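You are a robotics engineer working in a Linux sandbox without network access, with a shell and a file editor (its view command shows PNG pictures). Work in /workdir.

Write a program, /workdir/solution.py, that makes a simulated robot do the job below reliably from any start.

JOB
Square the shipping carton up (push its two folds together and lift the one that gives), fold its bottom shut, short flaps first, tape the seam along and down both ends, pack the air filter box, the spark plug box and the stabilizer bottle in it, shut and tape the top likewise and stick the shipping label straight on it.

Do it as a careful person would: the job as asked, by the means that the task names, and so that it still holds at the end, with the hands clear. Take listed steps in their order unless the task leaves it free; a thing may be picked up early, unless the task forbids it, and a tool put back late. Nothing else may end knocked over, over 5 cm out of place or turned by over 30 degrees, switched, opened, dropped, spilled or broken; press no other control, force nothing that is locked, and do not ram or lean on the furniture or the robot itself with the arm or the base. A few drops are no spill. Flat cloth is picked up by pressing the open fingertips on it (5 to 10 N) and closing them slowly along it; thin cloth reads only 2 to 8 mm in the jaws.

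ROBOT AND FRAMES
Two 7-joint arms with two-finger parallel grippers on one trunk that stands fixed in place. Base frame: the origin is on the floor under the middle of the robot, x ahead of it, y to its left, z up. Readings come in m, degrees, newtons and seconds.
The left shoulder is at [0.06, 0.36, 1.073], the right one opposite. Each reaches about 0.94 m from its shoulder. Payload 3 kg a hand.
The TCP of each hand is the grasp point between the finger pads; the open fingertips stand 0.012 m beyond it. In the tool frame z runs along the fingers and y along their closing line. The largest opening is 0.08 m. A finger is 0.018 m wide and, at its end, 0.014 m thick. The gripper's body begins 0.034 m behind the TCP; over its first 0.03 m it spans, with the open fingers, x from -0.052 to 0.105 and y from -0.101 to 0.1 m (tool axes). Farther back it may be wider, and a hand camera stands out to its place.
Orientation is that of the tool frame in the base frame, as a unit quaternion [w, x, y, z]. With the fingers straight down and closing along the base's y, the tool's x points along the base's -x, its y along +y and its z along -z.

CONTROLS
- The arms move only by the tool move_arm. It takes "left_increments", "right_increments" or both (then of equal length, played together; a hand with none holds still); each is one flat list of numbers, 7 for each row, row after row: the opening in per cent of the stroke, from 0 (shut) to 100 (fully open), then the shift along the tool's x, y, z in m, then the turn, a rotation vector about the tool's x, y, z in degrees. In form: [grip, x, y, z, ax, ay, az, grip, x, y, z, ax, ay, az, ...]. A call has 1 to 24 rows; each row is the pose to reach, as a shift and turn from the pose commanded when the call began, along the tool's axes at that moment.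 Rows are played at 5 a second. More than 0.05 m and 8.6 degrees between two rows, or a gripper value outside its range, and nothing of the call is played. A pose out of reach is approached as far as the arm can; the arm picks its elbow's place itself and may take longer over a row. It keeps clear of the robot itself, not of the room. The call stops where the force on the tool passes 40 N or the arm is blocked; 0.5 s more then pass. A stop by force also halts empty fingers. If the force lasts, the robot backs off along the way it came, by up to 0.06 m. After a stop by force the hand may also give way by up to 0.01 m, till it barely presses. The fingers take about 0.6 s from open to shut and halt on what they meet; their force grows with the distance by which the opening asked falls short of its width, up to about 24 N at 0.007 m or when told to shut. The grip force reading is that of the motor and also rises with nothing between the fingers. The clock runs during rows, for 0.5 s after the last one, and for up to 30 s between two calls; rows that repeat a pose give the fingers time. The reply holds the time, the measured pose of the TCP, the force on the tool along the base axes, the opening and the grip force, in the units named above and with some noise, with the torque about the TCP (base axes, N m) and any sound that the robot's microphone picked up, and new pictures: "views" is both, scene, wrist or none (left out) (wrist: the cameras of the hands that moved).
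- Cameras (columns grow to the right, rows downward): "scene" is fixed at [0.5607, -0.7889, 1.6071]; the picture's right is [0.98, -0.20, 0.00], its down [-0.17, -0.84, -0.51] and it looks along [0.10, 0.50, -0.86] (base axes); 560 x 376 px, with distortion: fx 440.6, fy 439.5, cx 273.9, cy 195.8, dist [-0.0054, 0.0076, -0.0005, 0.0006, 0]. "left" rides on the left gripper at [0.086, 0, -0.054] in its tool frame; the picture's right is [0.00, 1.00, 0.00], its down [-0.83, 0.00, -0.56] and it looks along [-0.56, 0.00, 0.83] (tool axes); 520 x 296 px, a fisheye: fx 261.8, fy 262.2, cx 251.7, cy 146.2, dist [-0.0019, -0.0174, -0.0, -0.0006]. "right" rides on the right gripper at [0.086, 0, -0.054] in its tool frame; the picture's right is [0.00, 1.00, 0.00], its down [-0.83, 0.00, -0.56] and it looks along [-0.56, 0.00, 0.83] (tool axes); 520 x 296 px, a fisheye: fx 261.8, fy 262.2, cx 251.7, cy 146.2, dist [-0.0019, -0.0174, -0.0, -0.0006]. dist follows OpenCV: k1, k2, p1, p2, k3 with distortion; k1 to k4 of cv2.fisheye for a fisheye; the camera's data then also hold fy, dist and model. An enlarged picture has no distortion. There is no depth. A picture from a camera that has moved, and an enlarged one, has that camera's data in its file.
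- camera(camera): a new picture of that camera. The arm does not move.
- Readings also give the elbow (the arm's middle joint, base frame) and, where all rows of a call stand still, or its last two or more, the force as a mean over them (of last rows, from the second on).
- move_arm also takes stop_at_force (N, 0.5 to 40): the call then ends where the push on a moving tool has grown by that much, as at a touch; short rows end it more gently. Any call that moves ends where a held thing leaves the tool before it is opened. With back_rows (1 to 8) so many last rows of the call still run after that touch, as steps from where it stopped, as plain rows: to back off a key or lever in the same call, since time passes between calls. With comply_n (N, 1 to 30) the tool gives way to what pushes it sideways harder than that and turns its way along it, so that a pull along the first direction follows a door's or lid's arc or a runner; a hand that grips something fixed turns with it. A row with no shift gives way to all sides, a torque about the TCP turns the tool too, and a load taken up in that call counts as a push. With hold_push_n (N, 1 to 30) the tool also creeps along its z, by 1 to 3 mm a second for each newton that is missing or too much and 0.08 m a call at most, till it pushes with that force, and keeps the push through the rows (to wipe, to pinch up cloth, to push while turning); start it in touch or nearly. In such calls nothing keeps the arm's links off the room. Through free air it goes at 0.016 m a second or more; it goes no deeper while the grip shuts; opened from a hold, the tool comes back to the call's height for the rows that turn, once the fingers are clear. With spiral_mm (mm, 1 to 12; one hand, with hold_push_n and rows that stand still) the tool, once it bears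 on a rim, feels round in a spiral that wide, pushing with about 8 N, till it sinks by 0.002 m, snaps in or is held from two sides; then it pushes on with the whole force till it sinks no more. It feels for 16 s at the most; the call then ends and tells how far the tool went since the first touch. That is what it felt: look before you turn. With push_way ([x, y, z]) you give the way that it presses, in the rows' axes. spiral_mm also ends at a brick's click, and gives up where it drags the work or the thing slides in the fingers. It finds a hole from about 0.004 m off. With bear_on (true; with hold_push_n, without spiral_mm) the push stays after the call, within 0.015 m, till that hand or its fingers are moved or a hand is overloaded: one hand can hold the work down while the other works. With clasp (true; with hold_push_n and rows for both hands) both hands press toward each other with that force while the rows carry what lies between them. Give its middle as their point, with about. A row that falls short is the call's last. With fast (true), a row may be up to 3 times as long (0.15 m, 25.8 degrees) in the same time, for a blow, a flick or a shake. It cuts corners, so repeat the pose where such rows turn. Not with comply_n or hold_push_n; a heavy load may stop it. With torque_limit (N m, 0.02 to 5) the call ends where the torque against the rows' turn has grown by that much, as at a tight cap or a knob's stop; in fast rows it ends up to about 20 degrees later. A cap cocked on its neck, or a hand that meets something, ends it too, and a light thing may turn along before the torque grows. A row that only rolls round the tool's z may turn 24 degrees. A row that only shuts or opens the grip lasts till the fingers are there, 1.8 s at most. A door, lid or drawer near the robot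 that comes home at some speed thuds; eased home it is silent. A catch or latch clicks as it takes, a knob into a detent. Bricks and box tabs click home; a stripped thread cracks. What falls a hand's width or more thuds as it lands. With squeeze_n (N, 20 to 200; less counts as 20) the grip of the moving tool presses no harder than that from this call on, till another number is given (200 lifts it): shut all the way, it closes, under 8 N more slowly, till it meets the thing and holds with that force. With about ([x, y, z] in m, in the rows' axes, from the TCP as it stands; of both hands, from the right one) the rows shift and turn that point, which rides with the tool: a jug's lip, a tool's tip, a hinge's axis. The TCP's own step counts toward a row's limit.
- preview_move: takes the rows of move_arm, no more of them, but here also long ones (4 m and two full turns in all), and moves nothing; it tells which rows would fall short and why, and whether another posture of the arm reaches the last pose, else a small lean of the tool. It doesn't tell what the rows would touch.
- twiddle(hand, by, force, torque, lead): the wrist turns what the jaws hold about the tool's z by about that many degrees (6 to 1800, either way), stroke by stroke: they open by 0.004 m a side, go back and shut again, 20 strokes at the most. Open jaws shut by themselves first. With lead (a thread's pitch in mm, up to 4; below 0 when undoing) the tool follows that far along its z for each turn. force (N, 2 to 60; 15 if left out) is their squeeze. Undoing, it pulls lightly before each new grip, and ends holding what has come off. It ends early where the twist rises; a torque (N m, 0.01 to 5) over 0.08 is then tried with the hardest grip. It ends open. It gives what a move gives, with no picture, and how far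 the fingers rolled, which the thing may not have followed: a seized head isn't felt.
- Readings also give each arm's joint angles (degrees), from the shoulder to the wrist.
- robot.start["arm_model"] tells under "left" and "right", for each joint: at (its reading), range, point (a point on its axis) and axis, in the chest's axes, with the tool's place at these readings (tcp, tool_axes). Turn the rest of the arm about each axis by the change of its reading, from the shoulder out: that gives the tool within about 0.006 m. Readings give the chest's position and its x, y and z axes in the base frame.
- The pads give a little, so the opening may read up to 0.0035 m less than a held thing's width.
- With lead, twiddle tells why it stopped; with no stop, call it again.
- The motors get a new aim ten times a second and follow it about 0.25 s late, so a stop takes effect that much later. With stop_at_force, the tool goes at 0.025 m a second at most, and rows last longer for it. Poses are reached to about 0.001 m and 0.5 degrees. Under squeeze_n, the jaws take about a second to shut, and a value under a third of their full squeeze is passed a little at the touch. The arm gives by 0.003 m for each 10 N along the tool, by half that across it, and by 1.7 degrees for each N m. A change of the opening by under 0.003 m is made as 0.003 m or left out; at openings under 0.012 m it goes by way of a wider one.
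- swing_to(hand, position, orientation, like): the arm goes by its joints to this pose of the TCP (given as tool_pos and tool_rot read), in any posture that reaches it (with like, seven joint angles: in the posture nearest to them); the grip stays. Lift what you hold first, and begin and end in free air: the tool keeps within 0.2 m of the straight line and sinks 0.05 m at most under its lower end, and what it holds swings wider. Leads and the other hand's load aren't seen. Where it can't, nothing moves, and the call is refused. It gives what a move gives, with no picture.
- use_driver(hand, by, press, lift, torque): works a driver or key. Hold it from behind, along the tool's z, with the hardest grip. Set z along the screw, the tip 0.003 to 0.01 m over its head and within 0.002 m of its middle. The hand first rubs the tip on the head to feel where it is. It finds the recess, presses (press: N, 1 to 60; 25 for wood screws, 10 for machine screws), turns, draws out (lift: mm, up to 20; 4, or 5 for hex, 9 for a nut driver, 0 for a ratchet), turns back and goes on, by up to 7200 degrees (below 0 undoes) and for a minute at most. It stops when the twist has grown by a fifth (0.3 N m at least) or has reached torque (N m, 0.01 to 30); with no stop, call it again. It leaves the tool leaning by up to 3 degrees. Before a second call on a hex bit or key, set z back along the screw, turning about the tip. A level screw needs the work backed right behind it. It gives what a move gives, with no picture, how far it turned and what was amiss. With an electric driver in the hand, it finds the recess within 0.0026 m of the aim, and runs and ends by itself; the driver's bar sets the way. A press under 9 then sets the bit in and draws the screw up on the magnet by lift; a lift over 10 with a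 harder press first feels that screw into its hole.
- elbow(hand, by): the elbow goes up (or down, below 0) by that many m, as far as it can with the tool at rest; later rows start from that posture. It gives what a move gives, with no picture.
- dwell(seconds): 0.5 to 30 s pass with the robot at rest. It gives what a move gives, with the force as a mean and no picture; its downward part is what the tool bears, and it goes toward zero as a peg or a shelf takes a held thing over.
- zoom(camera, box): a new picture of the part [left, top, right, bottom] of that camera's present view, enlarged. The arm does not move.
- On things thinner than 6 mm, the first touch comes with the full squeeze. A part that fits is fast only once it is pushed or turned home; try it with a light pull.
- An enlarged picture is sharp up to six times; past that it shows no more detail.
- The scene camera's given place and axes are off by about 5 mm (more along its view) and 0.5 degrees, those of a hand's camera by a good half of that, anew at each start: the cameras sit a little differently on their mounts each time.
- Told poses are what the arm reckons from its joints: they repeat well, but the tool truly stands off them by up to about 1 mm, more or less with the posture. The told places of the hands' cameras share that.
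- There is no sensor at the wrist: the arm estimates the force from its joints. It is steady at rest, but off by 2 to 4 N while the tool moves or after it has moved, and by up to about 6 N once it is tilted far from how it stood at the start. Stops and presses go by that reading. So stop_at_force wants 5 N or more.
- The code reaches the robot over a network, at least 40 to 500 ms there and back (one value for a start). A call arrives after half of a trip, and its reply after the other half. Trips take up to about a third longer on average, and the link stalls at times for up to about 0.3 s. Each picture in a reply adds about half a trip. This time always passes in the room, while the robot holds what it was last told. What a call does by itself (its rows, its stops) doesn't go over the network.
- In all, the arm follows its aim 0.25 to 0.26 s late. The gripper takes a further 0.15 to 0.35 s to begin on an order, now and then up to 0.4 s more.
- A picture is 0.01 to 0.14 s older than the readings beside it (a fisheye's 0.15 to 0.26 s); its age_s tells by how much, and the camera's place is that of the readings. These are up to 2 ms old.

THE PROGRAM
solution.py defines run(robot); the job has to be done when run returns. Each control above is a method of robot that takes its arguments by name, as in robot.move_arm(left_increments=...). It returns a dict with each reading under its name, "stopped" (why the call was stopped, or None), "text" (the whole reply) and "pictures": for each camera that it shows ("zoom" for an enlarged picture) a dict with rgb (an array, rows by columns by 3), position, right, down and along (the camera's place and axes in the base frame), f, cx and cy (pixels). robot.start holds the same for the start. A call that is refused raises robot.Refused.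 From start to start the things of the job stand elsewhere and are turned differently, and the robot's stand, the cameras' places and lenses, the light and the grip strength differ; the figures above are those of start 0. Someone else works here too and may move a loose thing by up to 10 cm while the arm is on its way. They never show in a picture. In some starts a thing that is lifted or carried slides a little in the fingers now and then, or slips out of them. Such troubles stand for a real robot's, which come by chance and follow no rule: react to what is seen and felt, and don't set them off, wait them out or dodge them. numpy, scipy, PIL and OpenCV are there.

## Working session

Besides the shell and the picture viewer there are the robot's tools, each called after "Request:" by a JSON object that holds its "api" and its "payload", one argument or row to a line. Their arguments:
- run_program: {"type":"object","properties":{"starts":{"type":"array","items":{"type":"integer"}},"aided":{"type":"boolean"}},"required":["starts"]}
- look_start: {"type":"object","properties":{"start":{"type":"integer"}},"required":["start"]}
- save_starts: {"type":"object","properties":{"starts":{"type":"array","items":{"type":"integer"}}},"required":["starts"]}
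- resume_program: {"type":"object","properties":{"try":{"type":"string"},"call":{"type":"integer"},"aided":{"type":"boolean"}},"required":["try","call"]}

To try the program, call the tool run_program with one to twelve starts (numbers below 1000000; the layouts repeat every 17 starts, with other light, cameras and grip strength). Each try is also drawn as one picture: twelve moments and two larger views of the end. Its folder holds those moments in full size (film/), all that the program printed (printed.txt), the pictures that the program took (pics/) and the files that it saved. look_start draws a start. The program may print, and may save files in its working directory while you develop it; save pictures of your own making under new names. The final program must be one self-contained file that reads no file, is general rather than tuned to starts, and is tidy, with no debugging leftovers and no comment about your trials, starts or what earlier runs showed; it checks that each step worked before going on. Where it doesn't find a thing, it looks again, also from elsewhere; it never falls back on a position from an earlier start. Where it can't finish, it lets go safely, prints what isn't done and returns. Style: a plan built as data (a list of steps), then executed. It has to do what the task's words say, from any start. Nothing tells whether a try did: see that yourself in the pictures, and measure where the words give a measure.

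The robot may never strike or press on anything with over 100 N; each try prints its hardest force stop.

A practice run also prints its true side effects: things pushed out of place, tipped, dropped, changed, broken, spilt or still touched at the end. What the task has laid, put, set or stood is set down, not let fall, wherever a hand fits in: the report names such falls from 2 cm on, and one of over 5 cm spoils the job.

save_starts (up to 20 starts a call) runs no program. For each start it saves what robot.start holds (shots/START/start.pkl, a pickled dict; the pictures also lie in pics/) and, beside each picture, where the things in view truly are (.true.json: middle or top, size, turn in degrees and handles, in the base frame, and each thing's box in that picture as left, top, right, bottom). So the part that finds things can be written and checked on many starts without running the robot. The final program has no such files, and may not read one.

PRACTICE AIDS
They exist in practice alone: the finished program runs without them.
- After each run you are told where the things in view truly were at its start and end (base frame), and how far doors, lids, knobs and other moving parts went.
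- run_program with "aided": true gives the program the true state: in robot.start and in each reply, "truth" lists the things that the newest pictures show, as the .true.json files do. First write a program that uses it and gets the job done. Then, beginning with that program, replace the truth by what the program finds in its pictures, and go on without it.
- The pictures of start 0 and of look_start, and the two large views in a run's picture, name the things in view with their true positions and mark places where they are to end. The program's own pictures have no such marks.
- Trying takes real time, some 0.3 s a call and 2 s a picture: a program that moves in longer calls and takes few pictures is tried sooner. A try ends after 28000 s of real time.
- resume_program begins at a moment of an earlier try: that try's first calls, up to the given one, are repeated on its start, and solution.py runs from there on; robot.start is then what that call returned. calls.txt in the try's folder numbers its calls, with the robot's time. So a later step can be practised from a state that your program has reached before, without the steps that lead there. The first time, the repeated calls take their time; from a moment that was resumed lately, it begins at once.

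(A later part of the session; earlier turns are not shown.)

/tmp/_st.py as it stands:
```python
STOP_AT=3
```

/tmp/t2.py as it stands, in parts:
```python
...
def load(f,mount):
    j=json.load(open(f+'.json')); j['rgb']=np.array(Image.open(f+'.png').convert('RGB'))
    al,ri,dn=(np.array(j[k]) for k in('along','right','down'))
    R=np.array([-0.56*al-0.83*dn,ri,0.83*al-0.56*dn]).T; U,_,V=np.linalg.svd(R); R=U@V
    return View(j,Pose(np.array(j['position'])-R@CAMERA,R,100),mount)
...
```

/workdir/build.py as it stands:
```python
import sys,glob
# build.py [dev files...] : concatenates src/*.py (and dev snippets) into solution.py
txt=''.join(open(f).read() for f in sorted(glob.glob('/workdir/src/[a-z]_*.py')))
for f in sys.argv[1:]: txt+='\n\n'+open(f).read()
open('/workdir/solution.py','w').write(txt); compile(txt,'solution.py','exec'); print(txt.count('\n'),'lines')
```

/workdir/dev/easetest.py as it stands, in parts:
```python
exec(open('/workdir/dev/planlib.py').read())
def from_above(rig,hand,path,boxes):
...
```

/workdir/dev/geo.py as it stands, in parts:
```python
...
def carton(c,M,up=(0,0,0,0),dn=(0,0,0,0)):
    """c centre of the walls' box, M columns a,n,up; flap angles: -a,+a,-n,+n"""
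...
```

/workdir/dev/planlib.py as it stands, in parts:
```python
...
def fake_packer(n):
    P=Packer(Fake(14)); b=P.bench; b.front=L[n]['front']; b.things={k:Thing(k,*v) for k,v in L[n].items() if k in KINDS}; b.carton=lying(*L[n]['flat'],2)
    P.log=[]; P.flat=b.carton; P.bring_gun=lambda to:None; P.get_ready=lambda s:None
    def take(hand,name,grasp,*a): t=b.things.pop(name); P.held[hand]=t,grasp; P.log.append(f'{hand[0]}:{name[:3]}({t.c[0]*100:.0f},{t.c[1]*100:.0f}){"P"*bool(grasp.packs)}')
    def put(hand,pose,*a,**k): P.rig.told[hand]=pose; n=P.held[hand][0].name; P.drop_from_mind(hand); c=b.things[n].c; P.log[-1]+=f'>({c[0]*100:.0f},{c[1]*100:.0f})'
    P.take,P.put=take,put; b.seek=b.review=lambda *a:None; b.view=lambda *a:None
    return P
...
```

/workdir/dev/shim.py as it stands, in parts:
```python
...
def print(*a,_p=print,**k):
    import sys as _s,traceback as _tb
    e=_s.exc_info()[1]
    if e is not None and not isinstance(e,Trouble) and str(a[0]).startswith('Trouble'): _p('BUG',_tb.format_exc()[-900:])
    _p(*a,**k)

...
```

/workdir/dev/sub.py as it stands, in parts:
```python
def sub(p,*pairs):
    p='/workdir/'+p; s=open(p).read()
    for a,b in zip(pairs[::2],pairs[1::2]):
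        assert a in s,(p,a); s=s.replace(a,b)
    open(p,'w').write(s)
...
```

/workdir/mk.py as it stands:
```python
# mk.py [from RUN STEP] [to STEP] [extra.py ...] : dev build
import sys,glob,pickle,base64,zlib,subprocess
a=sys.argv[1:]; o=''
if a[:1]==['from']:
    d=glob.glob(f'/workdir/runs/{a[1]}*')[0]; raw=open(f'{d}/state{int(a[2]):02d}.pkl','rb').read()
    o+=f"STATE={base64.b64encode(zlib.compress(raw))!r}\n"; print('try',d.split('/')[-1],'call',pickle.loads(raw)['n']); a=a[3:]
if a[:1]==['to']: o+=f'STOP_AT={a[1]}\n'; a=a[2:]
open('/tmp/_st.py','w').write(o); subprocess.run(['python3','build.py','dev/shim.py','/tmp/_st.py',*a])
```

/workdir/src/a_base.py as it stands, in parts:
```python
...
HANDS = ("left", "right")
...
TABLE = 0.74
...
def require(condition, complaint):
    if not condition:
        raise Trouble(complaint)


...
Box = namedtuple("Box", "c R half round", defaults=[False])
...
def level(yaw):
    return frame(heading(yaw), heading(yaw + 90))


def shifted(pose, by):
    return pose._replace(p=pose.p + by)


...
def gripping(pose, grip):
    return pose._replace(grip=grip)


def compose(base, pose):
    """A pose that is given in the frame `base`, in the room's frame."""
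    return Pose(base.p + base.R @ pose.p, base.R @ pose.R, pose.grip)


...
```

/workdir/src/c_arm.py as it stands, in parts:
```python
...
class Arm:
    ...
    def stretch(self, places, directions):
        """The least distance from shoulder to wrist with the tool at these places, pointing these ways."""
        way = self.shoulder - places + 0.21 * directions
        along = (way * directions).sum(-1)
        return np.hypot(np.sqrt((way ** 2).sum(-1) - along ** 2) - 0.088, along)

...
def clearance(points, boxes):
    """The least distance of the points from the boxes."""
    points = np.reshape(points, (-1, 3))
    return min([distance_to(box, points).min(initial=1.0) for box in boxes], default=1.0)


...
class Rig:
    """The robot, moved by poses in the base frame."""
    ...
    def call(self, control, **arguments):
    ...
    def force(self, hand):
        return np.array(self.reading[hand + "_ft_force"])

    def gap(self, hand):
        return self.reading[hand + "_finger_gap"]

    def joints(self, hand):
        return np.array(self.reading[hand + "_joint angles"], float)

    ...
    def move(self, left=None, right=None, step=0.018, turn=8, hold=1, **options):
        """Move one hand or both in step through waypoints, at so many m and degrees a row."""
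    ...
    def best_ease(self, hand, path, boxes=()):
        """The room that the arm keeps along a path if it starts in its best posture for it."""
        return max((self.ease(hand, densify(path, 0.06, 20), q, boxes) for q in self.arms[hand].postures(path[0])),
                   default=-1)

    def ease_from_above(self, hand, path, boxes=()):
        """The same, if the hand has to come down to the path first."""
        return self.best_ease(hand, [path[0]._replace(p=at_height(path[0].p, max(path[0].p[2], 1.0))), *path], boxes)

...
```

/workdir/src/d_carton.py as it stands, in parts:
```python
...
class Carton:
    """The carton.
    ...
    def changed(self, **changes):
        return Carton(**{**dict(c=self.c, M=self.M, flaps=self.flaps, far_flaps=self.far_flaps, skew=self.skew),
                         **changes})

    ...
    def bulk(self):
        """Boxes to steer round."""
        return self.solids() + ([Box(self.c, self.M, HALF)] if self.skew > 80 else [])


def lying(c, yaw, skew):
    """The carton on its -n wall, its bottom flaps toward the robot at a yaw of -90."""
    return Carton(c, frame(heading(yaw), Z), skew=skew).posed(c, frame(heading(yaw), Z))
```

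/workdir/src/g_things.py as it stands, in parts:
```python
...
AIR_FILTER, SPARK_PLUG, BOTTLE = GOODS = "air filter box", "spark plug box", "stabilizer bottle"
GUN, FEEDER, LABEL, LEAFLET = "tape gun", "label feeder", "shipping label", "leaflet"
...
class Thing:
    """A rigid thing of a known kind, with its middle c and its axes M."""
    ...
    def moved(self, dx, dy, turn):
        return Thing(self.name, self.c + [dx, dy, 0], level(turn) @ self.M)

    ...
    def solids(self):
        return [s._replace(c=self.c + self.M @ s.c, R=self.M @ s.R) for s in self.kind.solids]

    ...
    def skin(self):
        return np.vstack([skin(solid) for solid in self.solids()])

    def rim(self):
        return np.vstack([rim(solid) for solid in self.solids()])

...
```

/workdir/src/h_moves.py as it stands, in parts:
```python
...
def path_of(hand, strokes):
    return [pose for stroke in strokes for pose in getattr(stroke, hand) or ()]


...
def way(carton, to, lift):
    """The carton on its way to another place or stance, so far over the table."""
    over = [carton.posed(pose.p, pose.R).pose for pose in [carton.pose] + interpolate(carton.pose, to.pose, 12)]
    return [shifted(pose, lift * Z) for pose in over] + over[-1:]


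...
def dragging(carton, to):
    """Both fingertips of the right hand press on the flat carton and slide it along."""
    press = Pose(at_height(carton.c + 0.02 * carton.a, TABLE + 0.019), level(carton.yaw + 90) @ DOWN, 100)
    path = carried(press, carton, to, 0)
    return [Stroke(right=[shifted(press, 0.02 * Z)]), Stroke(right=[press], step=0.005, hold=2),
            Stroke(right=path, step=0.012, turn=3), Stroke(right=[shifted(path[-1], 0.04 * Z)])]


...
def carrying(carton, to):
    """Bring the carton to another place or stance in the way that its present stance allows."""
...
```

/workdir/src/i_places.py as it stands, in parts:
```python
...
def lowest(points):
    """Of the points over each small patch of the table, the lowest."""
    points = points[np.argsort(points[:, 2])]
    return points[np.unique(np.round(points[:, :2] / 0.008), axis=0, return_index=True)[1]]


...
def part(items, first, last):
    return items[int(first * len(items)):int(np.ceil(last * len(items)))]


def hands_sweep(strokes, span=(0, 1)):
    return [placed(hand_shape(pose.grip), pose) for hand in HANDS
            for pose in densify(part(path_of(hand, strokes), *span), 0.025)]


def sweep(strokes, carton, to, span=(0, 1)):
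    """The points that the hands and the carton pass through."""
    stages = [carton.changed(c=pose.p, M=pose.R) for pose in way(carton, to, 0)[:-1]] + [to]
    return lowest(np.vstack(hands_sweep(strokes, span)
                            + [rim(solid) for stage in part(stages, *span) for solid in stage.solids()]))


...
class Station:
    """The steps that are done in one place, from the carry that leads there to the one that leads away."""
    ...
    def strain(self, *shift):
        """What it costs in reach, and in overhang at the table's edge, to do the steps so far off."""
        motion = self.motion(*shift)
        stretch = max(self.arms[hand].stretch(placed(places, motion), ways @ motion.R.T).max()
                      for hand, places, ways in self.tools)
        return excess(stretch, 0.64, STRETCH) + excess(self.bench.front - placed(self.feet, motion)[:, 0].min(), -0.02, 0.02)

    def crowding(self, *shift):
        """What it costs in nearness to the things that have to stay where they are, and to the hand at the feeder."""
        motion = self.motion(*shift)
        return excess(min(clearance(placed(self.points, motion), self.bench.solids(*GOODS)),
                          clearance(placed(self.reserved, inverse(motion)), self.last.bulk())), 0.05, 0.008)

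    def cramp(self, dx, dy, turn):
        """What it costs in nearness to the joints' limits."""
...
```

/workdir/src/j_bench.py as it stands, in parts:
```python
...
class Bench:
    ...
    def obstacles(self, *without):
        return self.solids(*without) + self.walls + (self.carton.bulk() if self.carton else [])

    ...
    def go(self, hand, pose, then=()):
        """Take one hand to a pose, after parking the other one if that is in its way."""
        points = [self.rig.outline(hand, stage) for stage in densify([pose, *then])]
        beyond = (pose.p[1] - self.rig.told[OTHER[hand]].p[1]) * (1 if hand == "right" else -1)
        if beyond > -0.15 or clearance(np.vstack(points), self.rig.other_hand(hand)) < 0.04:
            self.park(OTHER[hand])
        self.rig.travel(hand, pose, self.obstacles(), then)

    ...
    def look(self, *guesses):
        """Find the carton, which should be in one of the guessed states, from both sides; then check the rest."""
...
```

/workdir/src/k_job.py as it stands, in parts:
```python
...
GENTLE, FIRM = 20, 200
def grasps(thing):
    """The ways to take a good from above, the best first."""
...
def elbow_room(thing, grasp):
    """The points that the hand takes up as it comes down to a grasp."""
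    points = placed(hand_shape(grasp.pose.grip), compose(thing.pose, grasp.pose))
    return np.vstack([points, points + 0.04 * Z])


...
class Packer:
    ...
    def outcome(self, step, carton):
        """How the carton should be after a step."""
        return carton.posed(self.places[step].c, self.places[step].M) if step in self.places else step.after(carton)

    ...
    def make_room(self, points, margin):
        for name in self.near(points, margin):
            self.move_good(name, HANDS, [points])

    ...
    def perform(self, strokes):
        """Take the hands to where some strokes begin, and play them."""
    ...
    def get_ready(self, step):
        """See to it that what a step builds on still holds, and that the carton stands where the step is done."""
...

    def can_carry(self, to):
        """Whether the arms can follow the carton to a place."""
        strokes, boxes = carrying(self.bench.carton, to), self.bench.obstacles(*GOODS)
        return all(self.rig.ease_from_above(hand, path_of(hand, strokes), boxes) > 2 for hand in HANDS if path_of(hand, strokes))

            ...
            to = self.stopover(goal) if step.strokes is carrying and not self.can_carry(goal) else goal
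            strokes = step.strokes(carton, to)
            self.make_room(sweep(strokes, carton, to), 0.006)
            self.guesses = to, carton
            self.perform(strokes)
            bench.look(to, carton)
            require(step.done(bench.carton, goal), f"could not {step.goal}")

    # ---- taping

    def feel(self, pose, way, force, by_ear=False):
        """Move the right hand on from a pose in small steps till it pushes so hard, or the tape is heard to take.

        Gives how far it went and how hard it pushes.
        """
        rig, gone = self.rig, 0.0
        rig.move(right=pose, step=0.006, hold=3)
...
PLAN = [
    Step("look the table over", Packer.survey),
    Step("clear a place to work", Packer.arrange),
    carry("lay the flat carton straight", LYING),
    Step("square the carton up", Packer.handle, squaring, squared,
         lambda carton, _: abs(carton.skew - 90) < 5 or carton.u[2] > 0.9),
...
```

View /workdir/v/a.png

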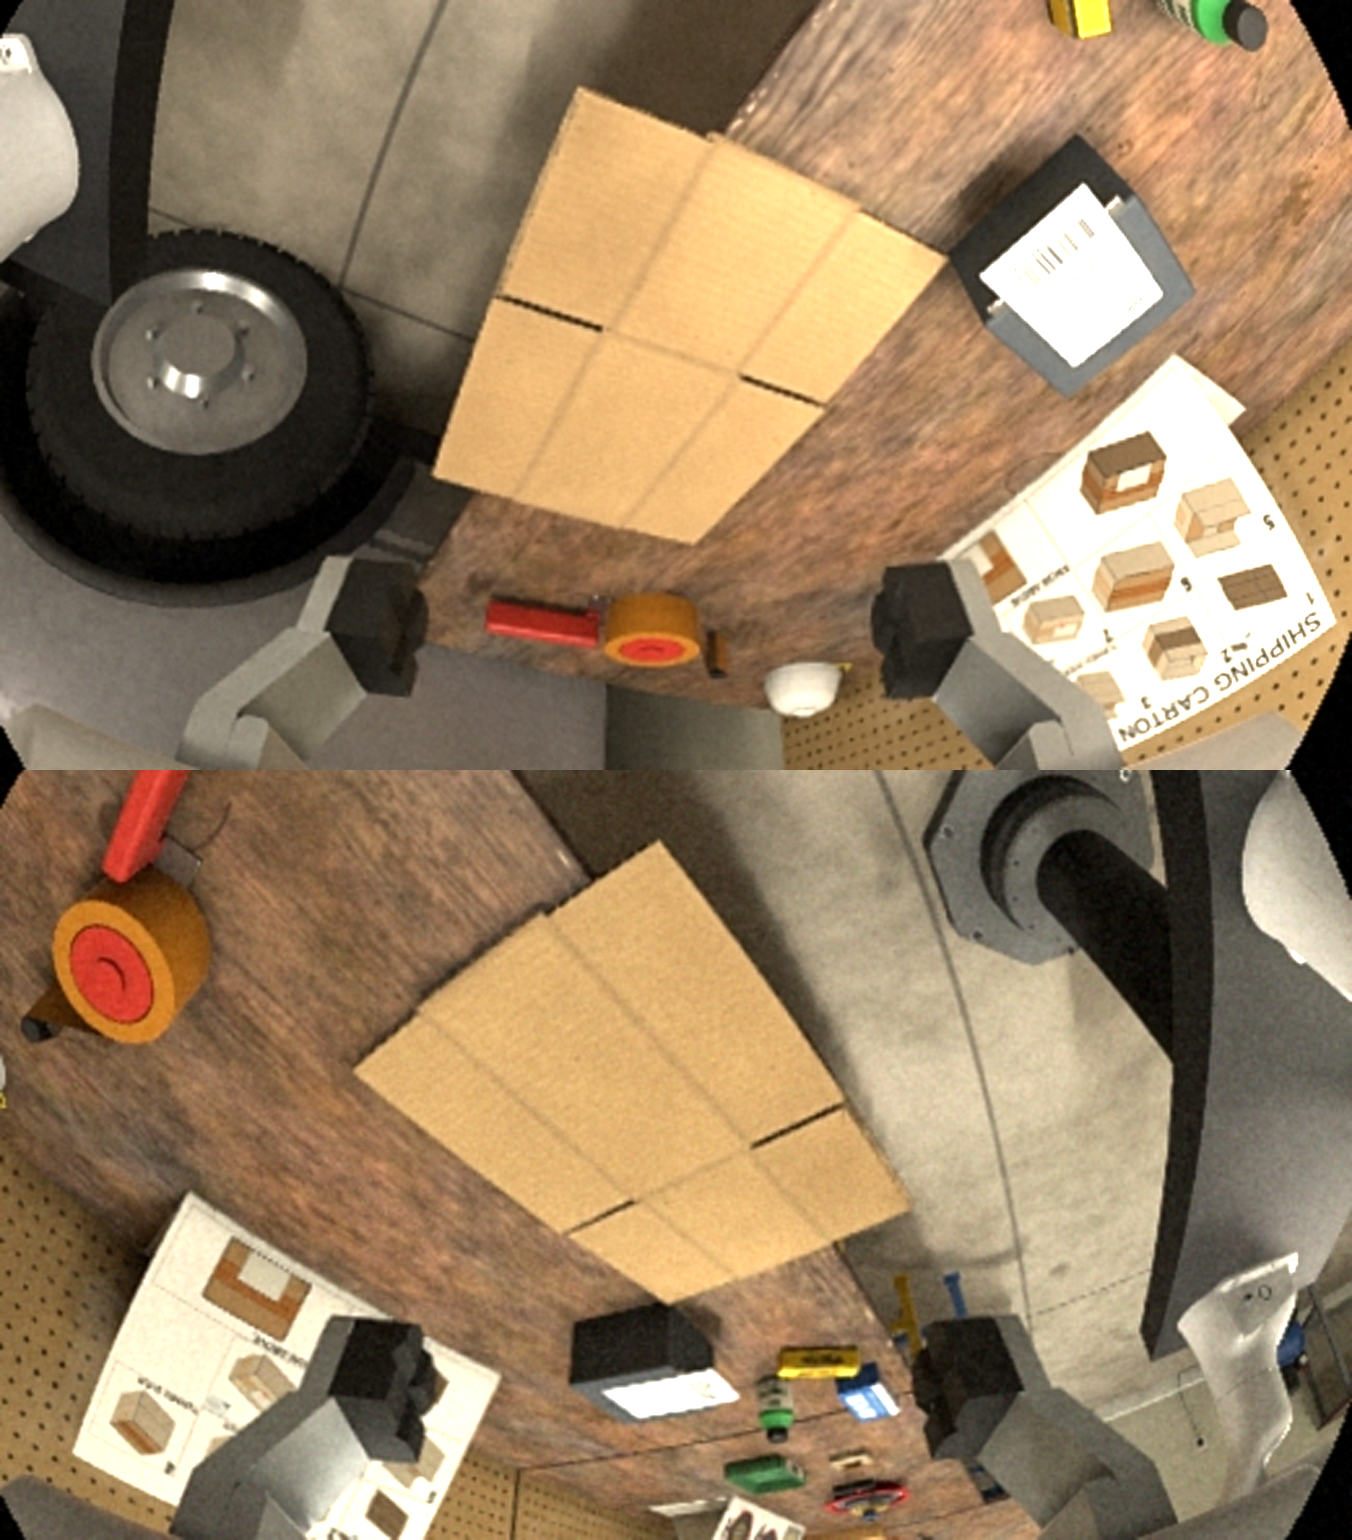

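```bash
cd /workdir && cat > /tmp/t3.py <<'E'
exec(open('/workdir/dev/planlib.py').read())
st=pickle.load(open('/workdir/runs/106_start68/state01.pkl','rb')); p=pickle.load(open('/tmp/p68.pkl','rb'))
P=fake_packer(14); b=P.bench; K=lambda d: Carton(**d) if d else None
b.carton,b.front,P.flat=K(st['carton']),st['front'],K(st['flat']); b.things={n:Thing(n,*v) for n,v in st['things'].items()}; b.walls=[Box(*w) for w in st['walls']]
P.places={PLAN[i]:K(d) for i,d in p['places'].items()}; P.sweeps={PLAN[i]:s for i,s in p['sweeps'].items()}; P.open_carton=K(p['open'])
F=b.things[FEEDER].solids()
for c,yaw in (([.58,-.36],-85),([.58,-.33],-85),([.58,-.32],-85),([.58,-.33],-90),([.592,-.336],-84.5)):
    to=lying([*c,0],yaw,2)
    print(c,yaw,'rim',round(1000*clearance(np.vstack([rim(s) for s in to.solids()]),F),1),'corners',round(1000*clearance(np.vstack([skin(s) for s in to.solids()]),F),1),
      'sweep',round(1000*clearance(sweep(dragging(b.carton,to),b.carton,to),F),1),'true sweep',round(1000*min(clearance(np.vstack([np.vstack([skin(s),rim(s)]) for s in b.carton.changed(c=q.p,M=q.R).solids()]),F) for q in way(b.carton,to,0)),1))
t=b.things[SPARK_PLUG]=Thing(SPARK_PLUG,[.8887,-.1651,.753],level(51.5))
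boxes=b.obstacles(SPARK_PLUG); names=[n for n,x in b.things.items() if n!=SPARK_PLUG for _ in x.solids()]
for g in grasps(t):
    pose=compose(t.pose,g.pose); pts=elbow_room(t,g)
    for h in HANDS:
        s=G.arms[h].stretch(pose.p,pose.R[:,2])
        if s<0.712:
            d=[clearance(pts,[x]) for x in boxes]; i=int(np.argmin(d))
            print(h,round(s,3),'z',pose.R[:,2].round(2),'low',round(pts[:,2].min()-TABLE,4),'clr',round(d[i],4),names[i] if i<len(names) else 'carton', round(G.best_ease(h,[shifted(pose,.07*Z),pose],boxes)))
E
python3 /tmp/t3.py
```

```text
[0.58, -0.36] -85 rim 32.1 corners 28.2 sweep 31.9 true sweep 28.2
[0.58, -0.33] -85 rim 8.6 corners 5.4 sweep 8.6 true sweep 2.7
[0.58, -0.32] -85 rim 4.5 corners 6.1 sweep 2.2 true sweep -0.0
[0.58, -0.33] -90 rim 7.9 corners 7.3 sweep 8.2 true sweep 7.3
[0.592, -0.336] -84.5 rim 5.7 corners 2.4 sweep 5.7 true sweep 2.4
right 0.703 z [ 0.33  0.41 -0.85] low 0.0128 clr -0.0098 label feeder 10
right 0.703 z [ 0.33  0.41 -0.85] low 0.0128 clr -0.0098 label feeder 10
right 0.691 z [ 0.44  0.55 -0.71] low 0.0129 clr -0.0131 label feeder 19
right 0.691 z [ 0.44  0.55 -0.71] low 0.0129 clr -0.0131 label feeder 19
right 0.708 z [ 0.44  0.55 -0.71] low 0.0129 clr -0.015 label feeder 5
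right 0.708 z [ 0.44  0.55 -0.71] low 0.0129 clr -0.015 label feeder 5
right 0.686 z [ 0.33  0.41 -0.85] low 0.0128 clr -0.0081 label feeder 18
right 0.686 z [ 0.33  0.41 -0.85] low 0.0128 clr -0.0081 label feeder 18
right 0.674 z [ 0.44  0.55 -0.71] low 0.0129 clr -0.0106 label feeder 28
right 0.674 z [ 0.44  0.55 -0.71] low 0.0129 clr -0.0106 label feeder 28
right 0.708 z [ 0.31  0.66 -0.69] low 0.0026 clr -0.0057 label feeder 6
right 0.708 z [ 0.31  0.66 -0.69] low 0.004 clr -0.0057 label feeder 6
right 0.71 z [ 0.17  0.54 -0.82] low 0.0024 clr 0.0038 label feeder 6
right 0.71 z [ 0.17  0.54 -0.82] low 0.0039 clr 0.0038 label feeder 6
right 0.691 z [ 0.31  0.66 -0.69] low 0.0026 clr 0.0018 label feeder 18
right 0.691 z [ 0.31  0.66 -0.69] low 0.004 clr 0.0018 label feeder 18
right 0.708 z [ 0.35  0.07 -0.93] low 0.0033 clr -0.0207 label feeder 8
right 0.708 z [ 0.35  0.07 -0.93] low 0.0047 clr -0.0207 label feeder 8
right 0.708 z [ 0.35  0.07 -0.93] low 0.0033 clr -0.0207 label feeder 11
right 0.708 z [ 0.35  0.07 -0.93] low 0.0047 clr -0.0207 label feeder 11
right 0.687 z [ 0.49  0.29 -0.82] low 0.0024 clr -0.0194 label feeder 19
right 0.687 z [ 0.49  0.29 -0.82] low 0.0039 clr -0.0194 label feeder 19
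right 0.68 z [ 0.57  0.45 -0.69] low 0.0026 clr -0.0193 label feeder 25
right 0.68 z [ 0.57  0.45 -0.69] low 0.004 clr -0.0193 label feeder 25
right 0.706 z [ 0.49  0.29 -0.82] low 0.0024 clr -0.0168 label feeder 7
right 0.706 z [ 0.49  0.29 -0.82] low 0.0039 clr -0.0168 label feeder 7
right 0.698 z [ 0.57  0.45 -0.69] low 0.0026 clr -0.0196 label feeder 13
right 0.698 z [ 0.57  0.45 -0.69] low 0.004 clr -0.0196 label feeder 13
right 0.689 z [ 0.35  0.07 -0.93] low 0.0033 clr -0.0207 label feeder 13
right 0.689 z [ 0.35  0.07 -0.93] low 0.0047 clr -0.0207 label feeder 13
right 0.689 z [ 0.35  0.07 -0.93] low 0.0033 clr -0.0207 label feeder 24
right 0.689 z [ 0.35  0.07 -0.93] low 0.0047 clr -0.0207 label feeder 24
right 0.669 z [ 0.49  0.29 -0.82] low 0.0024 clr -0.0201 label feeder 24
right 0.669 z [ 0.49  0.29 -0.82] low 0.0039 clr -0.0201 label feeder 24
right 0.663 z [ 0.57  0.45 -0.69] low 0.0026 clr -0.0157 label feeder 30
right 0.663 z [ 0.57  0.45 -0.69] low 0.004 clr -0.0157 label feeder 30
```

```bash
cd /workdir && cat dev/plantest.py; cat > /tmp/t4.py <<'E'
exec(open('/workdir/dev/planlib.py').read())
st=pickle.load(open('/workdir/runs/106_start68/state01.pkl','rb'))
P=fake_packer(14); b=P.bench; K=lambda d: Carton(**d) if d else None
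b.carton,b.front,P.flat=K(st['carton']),st['front'],K(st['flat']); b.things={n:Thing(n,*v) for n,v in st['things'].items()}; b.walls=[Box(*w) for w in st['walls']]
S=Station(b,P.flat,PLAN[2:5])
for turn in (0,5,10):
  for dx in (-.11,-.10,-.09):
    for dy in (-.11,-.10,-.09,-.08,-.07,-.06):
        S.eases={}; c=[np.sum(np.square((dx,dy,turn))/[0.1,0.1,2000]),S.strain(dx,dy,turn),S.crowding(dx,dy,turn),S.cramp(dx,dy,turn)]
        print(turn,round(.68+dx,2),round(-.26+dy,2),np.round(c,2),round(sum(c),2),np.round(list(S.eases.values()),1))
E
python3 /tmp/t4.py
```

```text
exec(open('/workdir/dev/planlib.py').read())
for n in map(int,sys.argv[1:]):
    t0=time.time(); P=fake_packer(n); b=P.bench
    b.review=lambda v: [b.packed.__setitem__(k,b.things.pop(k)) for k in list(b.things) if k in GOODS and np.linalg.norm((b.things[k].c-b.carton.c)[:2])<.1 and b.carton.skew>80]
    try:
        P.arrange(None); P.log.append('|')
        for s in PLAN[2:]:
            if s.action is Packer.pack: P.pack(s)
            elif s.strokes and s.action is Packer.handle or s.action is Packer.tape:
                if s.action is Packer.tape:
                    K=b.carton; g=compose(b.things[GUN].pose,GUN_GRASP); P.log.append(f"[tape({K.c[0]*100:.0f},{K.c[1]*100:.0f},{K.yaw:.0f}) ease{P.rig.best_ease('right',path_of('right',taping(K,K))):.0f} gun{P.rig.arms['right'].stretch(g.p,g.R[:,2]):.3f}/{P.rig.best_ease('right',[shifted(g,.07*Z),g]):.0f}]")
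                P.bench.carton=P.outcome(s,P.bench.carton)
            if len(P.sweeps)>1: P.sweeps.pop(s,None)
    except Trouble as e: P.log.append('!!!'+str(e))
    print(n,f'{time.time()-t0:.0f}s',*P.log,flush=True)
0 0.57 -0.37 [0.24 0.58 9.48 0.  ] 10.3 [14.4]
0 0.57 -0.36 [0.22 0.57 8.89 0.  ] 9.68 [16.]
0 0.57 -0.35 [0.2  0.57 8.3  0.  ] 9.07 [16.8]
0 0.57 -0.34 [0.18 0.57 6.12 0.  ] 6.88 [17.7]
0 0.57 -0.33 [0.17 0.57 7.4  0.  ] 8.14 [18.8]
0 0.57 -0.32 [0.16 0.57 7.4  0.  ] 8.13 [20.]
0 0.58 -0.37 [ 0.22  0.22 12.02  0.  ] 12.46 [13.9]
0 0.58 -0.36 [ 0.2   0.2  12.02  0.  ] 12.42 [15.5]
0 0.58 -0.35 [ 0.18  0.2  11.93  0.  ] 12.31 [16.5]
0 0.58 -0.34 [0.16 0.2  7.4  0.  ] 7.76 [17.2]
0 0.58 -0.33 [0.15 0.2  7.4  0.  ] 7.75 [18.3]
0 0.58 -0.32 [0.14 0.2  7.4  0.  ] 7.73 [19.5]
0 0.59 -0.37 [ 0.2   0.1  12.02  0.01] 12.33 [13.2]
0 0.59 -0.36 [ 0.18  0.06 12.02  0.  ] 12.26 [14.9]
0 0.59 -0.35 [ 0.16  0.04 11.33  0.  ] 11.54 [16.3]
0 0.59 -0.34 [ 0.14  0.04 10.2   0.  ] 10.38 [16.9]
0 0.59 -0.33 [ 0.13  0.04 10.2   0.  ] 10.37 [17.8]
0 0.59 -0.32 [ 0.12  0.04 10.2   0.  ] 10.35 [19.1]
5 0.57 -0.37 [0.25 5.22 0.48 0.09] 6.03 [10.2]
5 0.57 -0.36 [0.23 5.22 0.45 0.04] 5.93 [11.7]
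5 0.57 -0.35 [0.21 5.22 0.5  0.01] 5.94 [13.2]
5 0.57 -0.34 [0.2  5.22 0.52 0.  ] 5.93 [14.7]
5 0.57 -0.33 [0.18 5.22 0.58 0.  ] 5.98 [16.1]
5 0.57 -0.32 [0.17 5.22 0.61 0.  ] 5.99 [17.5]
5 0.58 -0.37 [0.23 0.67 0.95 0.11] 1.96 [9.8]
5 0.58 -0.36 [0.21 0.67 0.9  0.05] 1.83 [11.4]
5 0.58 -0.35 [0.19 0.67 1.76 0.01] 2.64 [12.9]
5 0.58 -0.34 [0.18 0.67 1.74 0.  ] 2.59 [14.4]
5 0.58 -0.33 [0.16 0.67 3.19 0.  ] 4.02 [15.8]
5 0.58 -0.32 [0.15 0.67 3.73 0.  ] 4.56 [17.2]
5 0.59 -0.37 [0.21 0.26 5.95 0.14] 6.56 [9.3]
5 0.59 -0.36 [0.19 0.25 5.95 0.06] 6.45 [10.9]
5 0.59 -0.35 [0.17 0.25 5.95 0.02] 6.39 [12.5]
5 0.59 -0.34 [0.16 0.25 7.4  0.  ] 7.81 [14.]
5 0.59 -0.33 [0.14 0.25 7.4  0.  ] 7.79 [15.5]
5 0.59 -0.32 [0.13 0.25 7.4  0.  ] 7.78 [16.9]
10 0.57 -0.37 [ 0.29 15.12  0.03  0.51] 15.95 [5.6]
10 0.57 -0.36 [ 0.27 15.12  0.04  0.33] 15.76 [7.]
10 0.57 -0.35 [ 0.25 15.12  0.06  0.19] 15.62 [8.5]
10 0.57 -0.34 [ 0.24 15.12  0.08  0.1 ] 15.54 [9.9]
10 0.57 -0.33 [ 0.22 15.12  0.11  0.05] 15.49 [11.3]
10 0.57 -0.32 [ 0.21 15.12  0.15  0.02] 15.49 [12.7]
10 0.58 -0.37 [0.27 6.37 0.13 0.56] 7.34 [5.3]
10 0.58 -0.36 [0.25 6.37 0.2  0.36] 7.18 [6.8]
10 0.58 -0.35 [0.23 6.37 0.25 0.21] 7.06 [8.2]
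10 0.58 -0.34 [0.21 6.37 0.3  0.12] 7.0 [9.7]
10 0.58 -0.33 [0.2  6.37 0.36 0.05] 6.98 [11.1]
10 0.58 -0.32 [0.19 6.37 0.43 0.02] 7.0 [12.5]
10 0.59 -0.37 [0.25 0.75 0.38 0.62] 2.0 [4.9]
10 0.59 -0.36 [0.23 0.75 0.55 0.4 ] 1.94 [6.4]
10 0.59 -0.35 [0.21 0.75 0.62 0.24] 1.82 [7.9]
10 0.59 -0.34 [0.2  0.75 0.74 0.13] 1.82 [9.4]
10 0.59 -0.33 [0.18 0.75 0.81 0.06] 1.81 [10.8]
10 0.59 -0.32 [0.17 0.75 0.96 0.02] 1.91 [12.2]
```

```bash
cd /workdir && tail -60 runs/105_start71/calls.txt | tr '\n' ';'; ls runs/105_start71/pics/*.png | sed 's/.*\///' | tail -22 | tr '\n' ' '; echo; d=$(ls -d runs/*_start57 | tail -1); echo $d; grep -n -B3 -A6 "STOP" $d/log.txt | cut -c1-250 | tail -30
```

```text
410 1111.0 s move_arm;411 1113.4 s move_arm;412 1115.5 s move_arm;413 1118.6 s move_arm;414 1122.1 s move_arm;415 1125.0 s swing_to;416 1125.3 s camera;417 1126.0 s camera;418 1131.3 s move_arm;419 1131.6 s camera;420 1135.0 s move_arm;421 1135.3 s camera;422 1139.5 s move_arm;423 1139.8 s camera;424 1145.3 s move_arm;425 1149.9 s move_arm;426 1151.2 s move_arm;427 1154.4 s move_arm;428 1155.9 s move_arm;429 1158.2 s move_arm;430 1160.8 s move_arm;431 1162.7 s move_arm;432 1165.3 s move_arm;433 1169.6 s move_arm;434 1173.7 s move_arm;435 1174.9 s move_arm;436 1178.2 s move_arm;437 1178.6 s camera;438 1179.2 s camera;439 1182.8 s move_arm;440 1184.0 s move_arm;441 1184.4 s camera;442 1189.9 s move_arm;443 1194.5 s move_arm;444 1197.8 s move_arm;445 1201.0 s move_arm;446 1206.2 s move_arm;447 1209.6 s move_arm;448 1215.2 s move_arm;449 1220.3 s move_arm;450 1222.9 s move_arm;451 1225.0 s move_arm;452 1227.0 s move_arm;453 1232.0 s move_arm;454 1234.3 s move_arm;455 1239.5 s move_arm;456 1243.8 s move_arm;457 1247.9 s move_arm;458 1248.2 s camera;459 1248.9 s camera;460 1253.5 s move_arm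;461 1259.1 s move_arm;462 1264.8 s move_arm;463 1270.4 s move_arm;464 1274.1 s move_arm;465 1276.0 s move_arm;466 1276.3 s camera;467 1277.0 s camera;468 1282.2 s move_arm;469 1285.7 s move_arm;375_left.png 376_right.png 390_left.png 391_right.png 407_left.png 408_right.png 419_left.png 420_right.png 423_right.png 431_left.png 471_left.png 472_right.png 474_right.png 476_right.png 478_left.png 493_left.png 494_right.png 497_left.png 515_left.png 516_right.png 523_left.png 524_right.png 
runs/099_start57
116-[421 1031s]    look [0.64] 0.64 1 c[ 0.6588 -0.2317  0.7922] a[1.   0.09 0.  ] yaw5.4 u[0. 0. 1.] skew90 fl[90. 90. 90. 90.] 
117-[421 1031s] == 23 lay the label on the top  cpu77
118-[425 1037s]    sought  label feeder c[0.8492 0.0754 0.815 ] yaw-0
119:[430 1052s]    STOP stopped in row 4 (left hand): the force on the tool passed its limit at 40 N (the readings are from after the stop); the commanded pose is now the measured one [array([1., 1., 1.]), array([-2.,  0.,  1.])]
120-[430 1052s]    TROUBLE the left arm stopped short (stopped in row 4 (left hand): the force on the tool passed its limit at 40 N (the readings are from after the stop); the commanded pose is now the measured one)
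121-[430 1052s]    recover
122-[439 1072s]    look [0.64] 0.64 1 c[ 0.6588 -0.2317  0.7922] a[1.   0.09 0.  ] yaw5.4 u[0. 0. 1.] skew90 fl[90. 90. 90. 90.] 
123-[443 1079s]    sought  label feeder c[0.8482 0.0755 0.815 ] yaw-0
124-[461 1142s]    swing left [ 32.   3.   5. 115.   5.  51. -26.] -> [ 35.   3.   2. 115.   6.  51. -26.]
125-[463 1142s]    look [0.62] 0.62 1 c[ 0.6587 -0.2319  0.7922] a[1.   0.09 0.  ] yaw5.2 u[0. 0. 1.] skew90 fl[90. 90. 90. 90.] 
```

View /workdir/runs/105_start71/film.png

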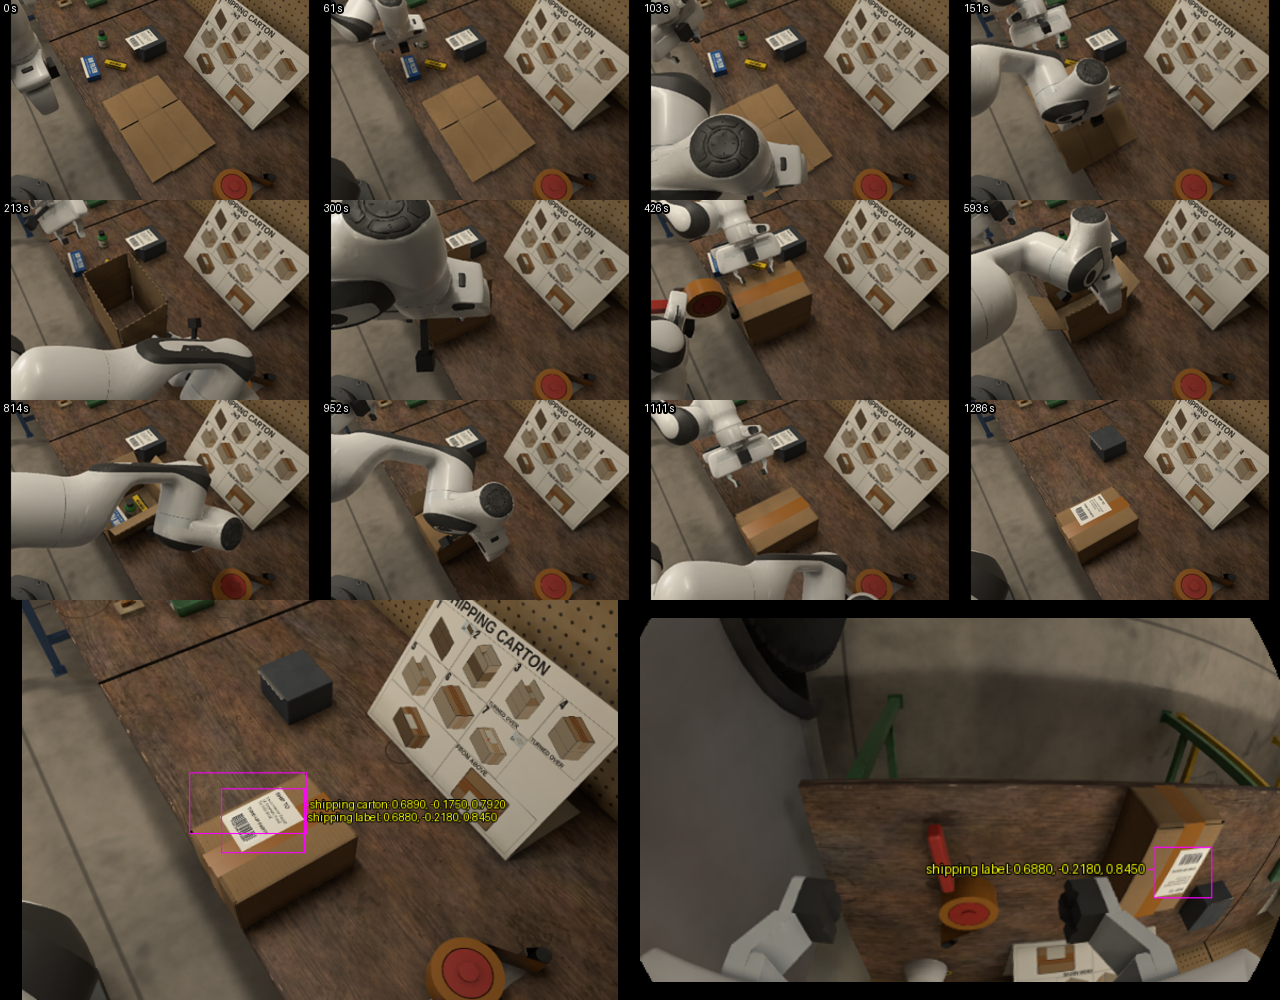

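```bash
cd /workdir && cat > /tmp/exp.py <<'E'
def run(robot):
    g=Rig(robot); S['rig']=g
    g.told['left']=gripping(g.told['left'],40)
    print('start',g.pose('left').p,g.joints('left'),g.force('left'),g.gap('left'))
    def zoom(n):
        r=g.call('zoom',camera='scene',box=[190,25,320,112]); cv2.imwrite(f'z{n}.png',np.asarray(r['pictures']['zoom']['rgb'],np.uint8)[...,::-1])
        r=g.call('camera',camera='left'); cv2.imwrite(f'l{n}.png',np.asarray(r['pictures']['left']['rgb'],np.uint8)[...,::-1])
    p=g.told['left']
    try: g.move(left=gripping(shifted(p,0.0095*Z),0),step=0.0015,hold=5,squeeze_n=FIRM)
    except Trouble as e: print('T',e)
    print(g.reading['text'][:900]); zoom(0)
    for k in range(3):
        g.move(left=gripping(g.told['left'],40),hold=4); g.move(left=shifted(p,-0.06*X+0.02*Z),step=0.005,hold=2)
        for sq in (FIRM,20):
            try: g.move(left=gripping(shifted(p,-0.06*X+0.0295*Z),0),step=0.0015,hold=5,squeeze_n=sq); print('free air',sq,'ok',g.force('left'),g.gap('left'),g.joints('left'))
            except Trouble as e: print('free air',sq,'T',e)
            g.move(left=shifted(p,-0.06*X+0.02*Z),step=0.005,hold=4)
E
python3 mk.py /tmp/exp.py
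```

```text
2556 lines
```

Request:
{"api": "resume_program", "payload": {
  "try": "105_start71",
  "call": 427
}}

```text
start 71: the program ran to its end; ended at 1204 s after 21 calls; force stops 0; side effects: none; picture: runs/107_start71/film.png
truly, at the start (base frame, m): shipping carton middle [0.76, -0.18, 0.742], turned -90.0 degrees; air filter box middle [0.668, 0.095, 0.756], turned -101.0 degrees; shipping carton inside top [0.715, -0.18, 0.818], turned -90.0 degrees; spark plug box middle [0.765, 0.059, 0.753], turned 130.0 degrees; stabilizer bottle middle [0.778, 0.201, 0.779], turned 17.0 degrees; shipping label middle [0.9, 0.075, 0.815], turned -90.0 degrees; shipping carton left bottom flap middle [0.675, -0.145, 0.748], turned to 0.0 degrees (shut 90.0, open 0.0); shipping carton front bottom flap middle [0.671, -0.18, 0.742], turned to 0.0 degrees (shut 90.0, open 0.0); shipping carton back bottom flap middle [0.671, -0.33, 0.751], turned to 0.0 degrees (shut 90.0, open 0.0); shipping carton right bottom flap middle [0.675, -0.365, 0.744], turned to -0.0 degrees (shut 90.0, open 0.0); shipping carton left wall middle [0.76, -0.145, 0.748], turned to 2.0 degrees (shut 90.0, open 0.0); shipping carton back wall middle [0.76, -0.33, 0.751], turned to 178.0 degrees (shut 90.0, open 0.0)
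truly, at the end (base frame, m): shipping carton middle [0.686, -0.176, 0.792], turned 0.0 degrees; shipping label middle [0.897, 0.075, 0.815], turned -90.0 degrees; label feeder middle [0.926, 0.075, 0.777], turned -90.0 degrees; red tape gun middle [0.789, -0.602, 0.769], turned 10.0 degrees; shipping carton front top flap middle [0.686, -0.214, 0.843], turned to 90.3 degrees (shut 90.0, open 0.0); shipping carton right top flap middle [0.76, -0.253, 0.839], turned to 90.0 degrees (shut 90.0, open 0.0); shipping carton back wall middle [0.687, -0.329, 0.792], turned to 90.7 degrees (shut 90.0, open 0.0); shipping carton left top flap middle [0.613, -0.252, 0.839], turned to 90.0 degrees (shut 90.0, open 0.0); shipping carton back top flap middle [0.687, -0.291, 0.843], turned to 90.3 degrees (shut 90.0, open 0.0); shipping carton left wall middle [0.575, -0.252, 0.792], turned to 89.3 degrees (shut 90.0, open 0.0)
truly, parts that move: shipping carton left bottom flap turns from 90 (shut) to 0 (open) degrees: 0 at the start, 0 to 142.1 on the way, 89.7 at the end; shipping carton front bottom flap turns from 90 (shut) to 0 (open) degrees: 0 at the start, -1.3 to 90.3 on the way, 90 at the end; shipping carton back bottom flap turns from 90 (shut) to 0 (open) degrees: 0 at the start, -0.3 to 90.3 on the way, 90 at the end; shipping carton right bottom flap turns from 90 (shut) to 0 (open) degrees: -0 at the start, -0 to 142.9 on the way, 89.7 at the end; shipping carton left wall turns from 90 (shut) to 0 (open) degrees: 2 at the start, 2 to 135 on the way, 89.3 at the end; shipping carton back wall turns from 90 (shut) to 0 (open) degrees: 178 at the start, 45 to 178 on the way, 90.7 at the end; shipping carton right wall turns from 90 (shut) to 0 (open) degrees: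 2 at the start, 2 to 135 on the way, 89.3 at the end; shipping carton left top flap turns from 90 (shut) to 0 (open) degrees: 0 at the start, -83.7 to 139.6 on the way, 90 at the end
start [0.8521 0.0745 0.8233] [  33.6   66.9  -27.1   63.6  -90.3    4.3 -146.9] [2.6 1.  0.1] 0.0319
clock: 1157.8
left_tool_pos: [0.852, 0.0742, 0.8327]
left_tool_rot: [-0.345, 0.619, -0.617, 0.343]
left_ft_force: [2.1, 0.6, 0.7]
left_mean force: [2.12, 0.52, 1.12]
left_ft_torque: [0.29, -0.02, -0.05]
left_finger_gap: 0.0004
left_grasp_force: 43.2
left_joint angles: [33.7, 65.6, -27.0, 64.7, -89.9, 4.2, -147.9]
left_elbow: [0.3449, 0.2151, 1.1359]
right_tool_pos: [0.6615, -0.616, 1.029]
right_tool_rot: [0.018, -0.057, 0.998, 0.001]
right_ft_force: [1.0, -0.5, 1.0]
right_mean force: [0.79, -0.53, 1.07]
right_ft_torque: [0.02, 0.14, 0.33]
right_finger_gap: 0.0802
right_grasp_force: 0.1
right_joint angles: [-24.7, 19.4, 1.6, 99.1, 0.5, 59.8, -29.9]
right_elbow: [0.2268, -0.434, 1.3441]
left joints allow a turn about the tool's z of: [60.0, -360.0]
chest position: [0.0002, -0.0001, 1.073]
chest axes: [[1.0, 0.0, -0.0001], [0.0, 1.0, 0.0], [0.0001, 0.0, 1.0]]
free air 200 ok [0.5 1.  1.2] 0.0 [  43.6   55.2  -31.9   80.4 -113.2    5.4 -122.4]
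free air 20 ok [1.3 1.3 0.7] 0.0 [  43.5   55.2  -31.9   80.3 -112.8    5.3 -122.7]
free air 200 ok [ 2.2  0.3 -0.5] 0.0 [  43.5   55.1  -31.9   80.4 -113.     5.3 -122.6]
free air 20 ok [1.5 1.5 0.7] 0.0 [  43.5   55.2  -32.    80.3 -112.6    5.1 -123.1]
free air 200 ok [ 1.8 -0.8  0.4] 0.0 [  43.5   55.2  -31.9   80.3 -112.7    5.1 -123. ]
free air 20 ok [1.2 0.7 0.8] 0.0 [  43.7   55.3  -32.2   80.4 -111.3    5.1 -124. ]
```

```bash
cd /workdir && cat dev/sub.py && python3 - <<'E'
exec(open('dev/sub.py').read())
sub('src/i_places.py','''def sweep(strokes, carton, to, span=(0, 1)):
    """The points that the hands and the carton pass through."""
    stages = [carton.changed(c=pose.p, M=pose.R) for pose in way(carton, to, 0)[:-1]] + [to]
    return lowest(np.vstack(hands_sweep(strokes, span)
                            + [rim(solid) for stage in part(stages, *span) for solid in stage.solids()]))
''','''def passing(carton, to):
    """For each stage of the carton's way to a place, points on its edges and corners."""
    stages = [carton.changed(c=pose.p, M=pose.R) for pose in way(carton, to, 0)[:-1]] + [to]
    return [np.vstack([points(solid) for solid in stage.solids() for points in (rim, skin)]) for stage in stages]


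def sweep(strokes, carton, to, span=(0, 1)):
    """The points that the hands and the carton pass through."""
    return lowest(np.vstack(hands_sweep(strokes, span) + part(passing(carton, to), *span)))
''')
s=open('src/k_job.py').read()
a=s.index('    def can_carry(self, to):'); b=s.index('    # ---- taping')
s=s[:a]+'''    def can_carry(self, carton, to):
        """Whether the carton keeps off the things that have to stay on its way to a place, and the arms can follow it."""
        strokes, fixed = carrying(carton, to), self.bench.solids(*GOODS)
        gaps, boxes = [clearance(points, fixed) for points in passing(carton, to)], fixed + self.bench.walls + carton.bulk()
        return min(gaps) > min(gaps[0] - 0.002, gaps[-1] - 0.002, 0.01) and all(
            self.rig.ease_from_above(hand, path_of(hand, strokes), boxes) > 2 for hand in HANDS if path_of(hand, strokes))

    def stops(self, to):
        """Where to set the carton down on its way to a place: only there, unless it cannot be carried in one go."""
        carton, fixed = self.bench.carton, self.bench.solids(*GOODS)
        shifts = sorted(itertools.product((0, 0.04), (0, 0.045, -0.045, 0.09, -0.09), (0, 10, -10)),
                        key=lambda shift: np.linalg.norm(np.multiply(shift, [1, 1, 0.005])))
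        stopovers = () if self.can_carry(carton, to) else (to.moved(*shift) for shift in shifts[1:])
        return next(([stop, to] for stop in stopovers if clearance(sweep(carrying(carton, stop), stop, stop), fixed) > 0.008
                     and self.can_carry(carton, stop) and self.can_carry(stop, to)), [to])

    def handle(self, step):
        """Carry the carton, or work on it where it stands."""
        bench = self.bench
        if step.done(bench.carton, self.outcome(step, bench.carton)):
            return
        self.get_ready(step)
        goal = self.outcome(step, bench.carton)
        for to in self.stops(goal) if step.strokes is carrying else [goal]:
            carton, strokes = bench.carton, step.strokes(bench.carton, to)
            self.make_room(sweep(strokes, carton, to), 0.006)
            self.guesses = to, carton
            self.perform(strokes)
            bench.look(to, carton)
            require(step.done(bench.carton, to), f"could not {step.goal}")

'''+s[b:]
open('src/k_job.py','w').write(s)
E
grep -n "can_carry\|stopover" src/*.py dev/*.py; cat dev/easetest.py
```

```text
def sub(p,*pairs):
    p='/workdir/'+p; s=open(p).read()
    for a,b in zip(pairs[::2],pairs[1::2]):
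        assert a in s,(p,a); s=s.replace(a,b)
    open(p,'w').write(s)
def cut(p,a,b,new):
    p='/workdir/'+p; s=open(p).read(); i=s.index(a); j=s.index(b,i) if b else len(s); open(p,'w').write(s[:i]+new+s[j:])
src/k_job.py:369:    def can_carry(self, carton, to):
src/k_job.py:381:        stopovers = () if self.can_carry(carton, to) else (to.moved(*shift) for shift in shifts[1:])
src/k_job.py:382:        return next(([stop, to] for stop in stopovers if clearance(sweep(carrying(carton, stop), stop, stop), fixed) > 0.008
src/k_job.py:383:                     and self.can_carry(carton, stop) and self.can_carry(stop, to)), [to])
exec(open('/workdir/dev/planlib.py').read())
def from_above(rig,hand,path,boxes):
    return rig.best_ease(hand,[Pose(at_height(path[0].p,max(1.0,path[0].p[2])),*path[0][1:])]+path,boxes)
def check(P,tag):
    b=P.bench; out=[]; t0=time.time(); P.choose_places(); t=time.time()-t0
    for i,s in enumerate(PLAN):
        if s.strokes:
            to=P.outcome(s,b.carton); st=s.strokes(b.carton,to)
            e=min(from_above(P.rig,h,path_of(h,st),b.solids(*GOODS)+b.carton.bulk()) for h in HANDS if path_of(h,st))
            out.append(f'{i}:{e:.0f}' if e<9 else ''); b.carton=to
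    print(tag,f'{t:.0f}s',*filter(None,out),flush=True)
for a in sys.argv[1:]:
    n,*d=a.split(','); P=fake_packer(int(n))
    if d: P.bench.things[FEEDER]=P.bench.things[FEEDER].moved(float(d[0]),float(d[1]),0)
    check(P,a+str(P.bench.things[FEEDER].c[:2].round(2)))
```

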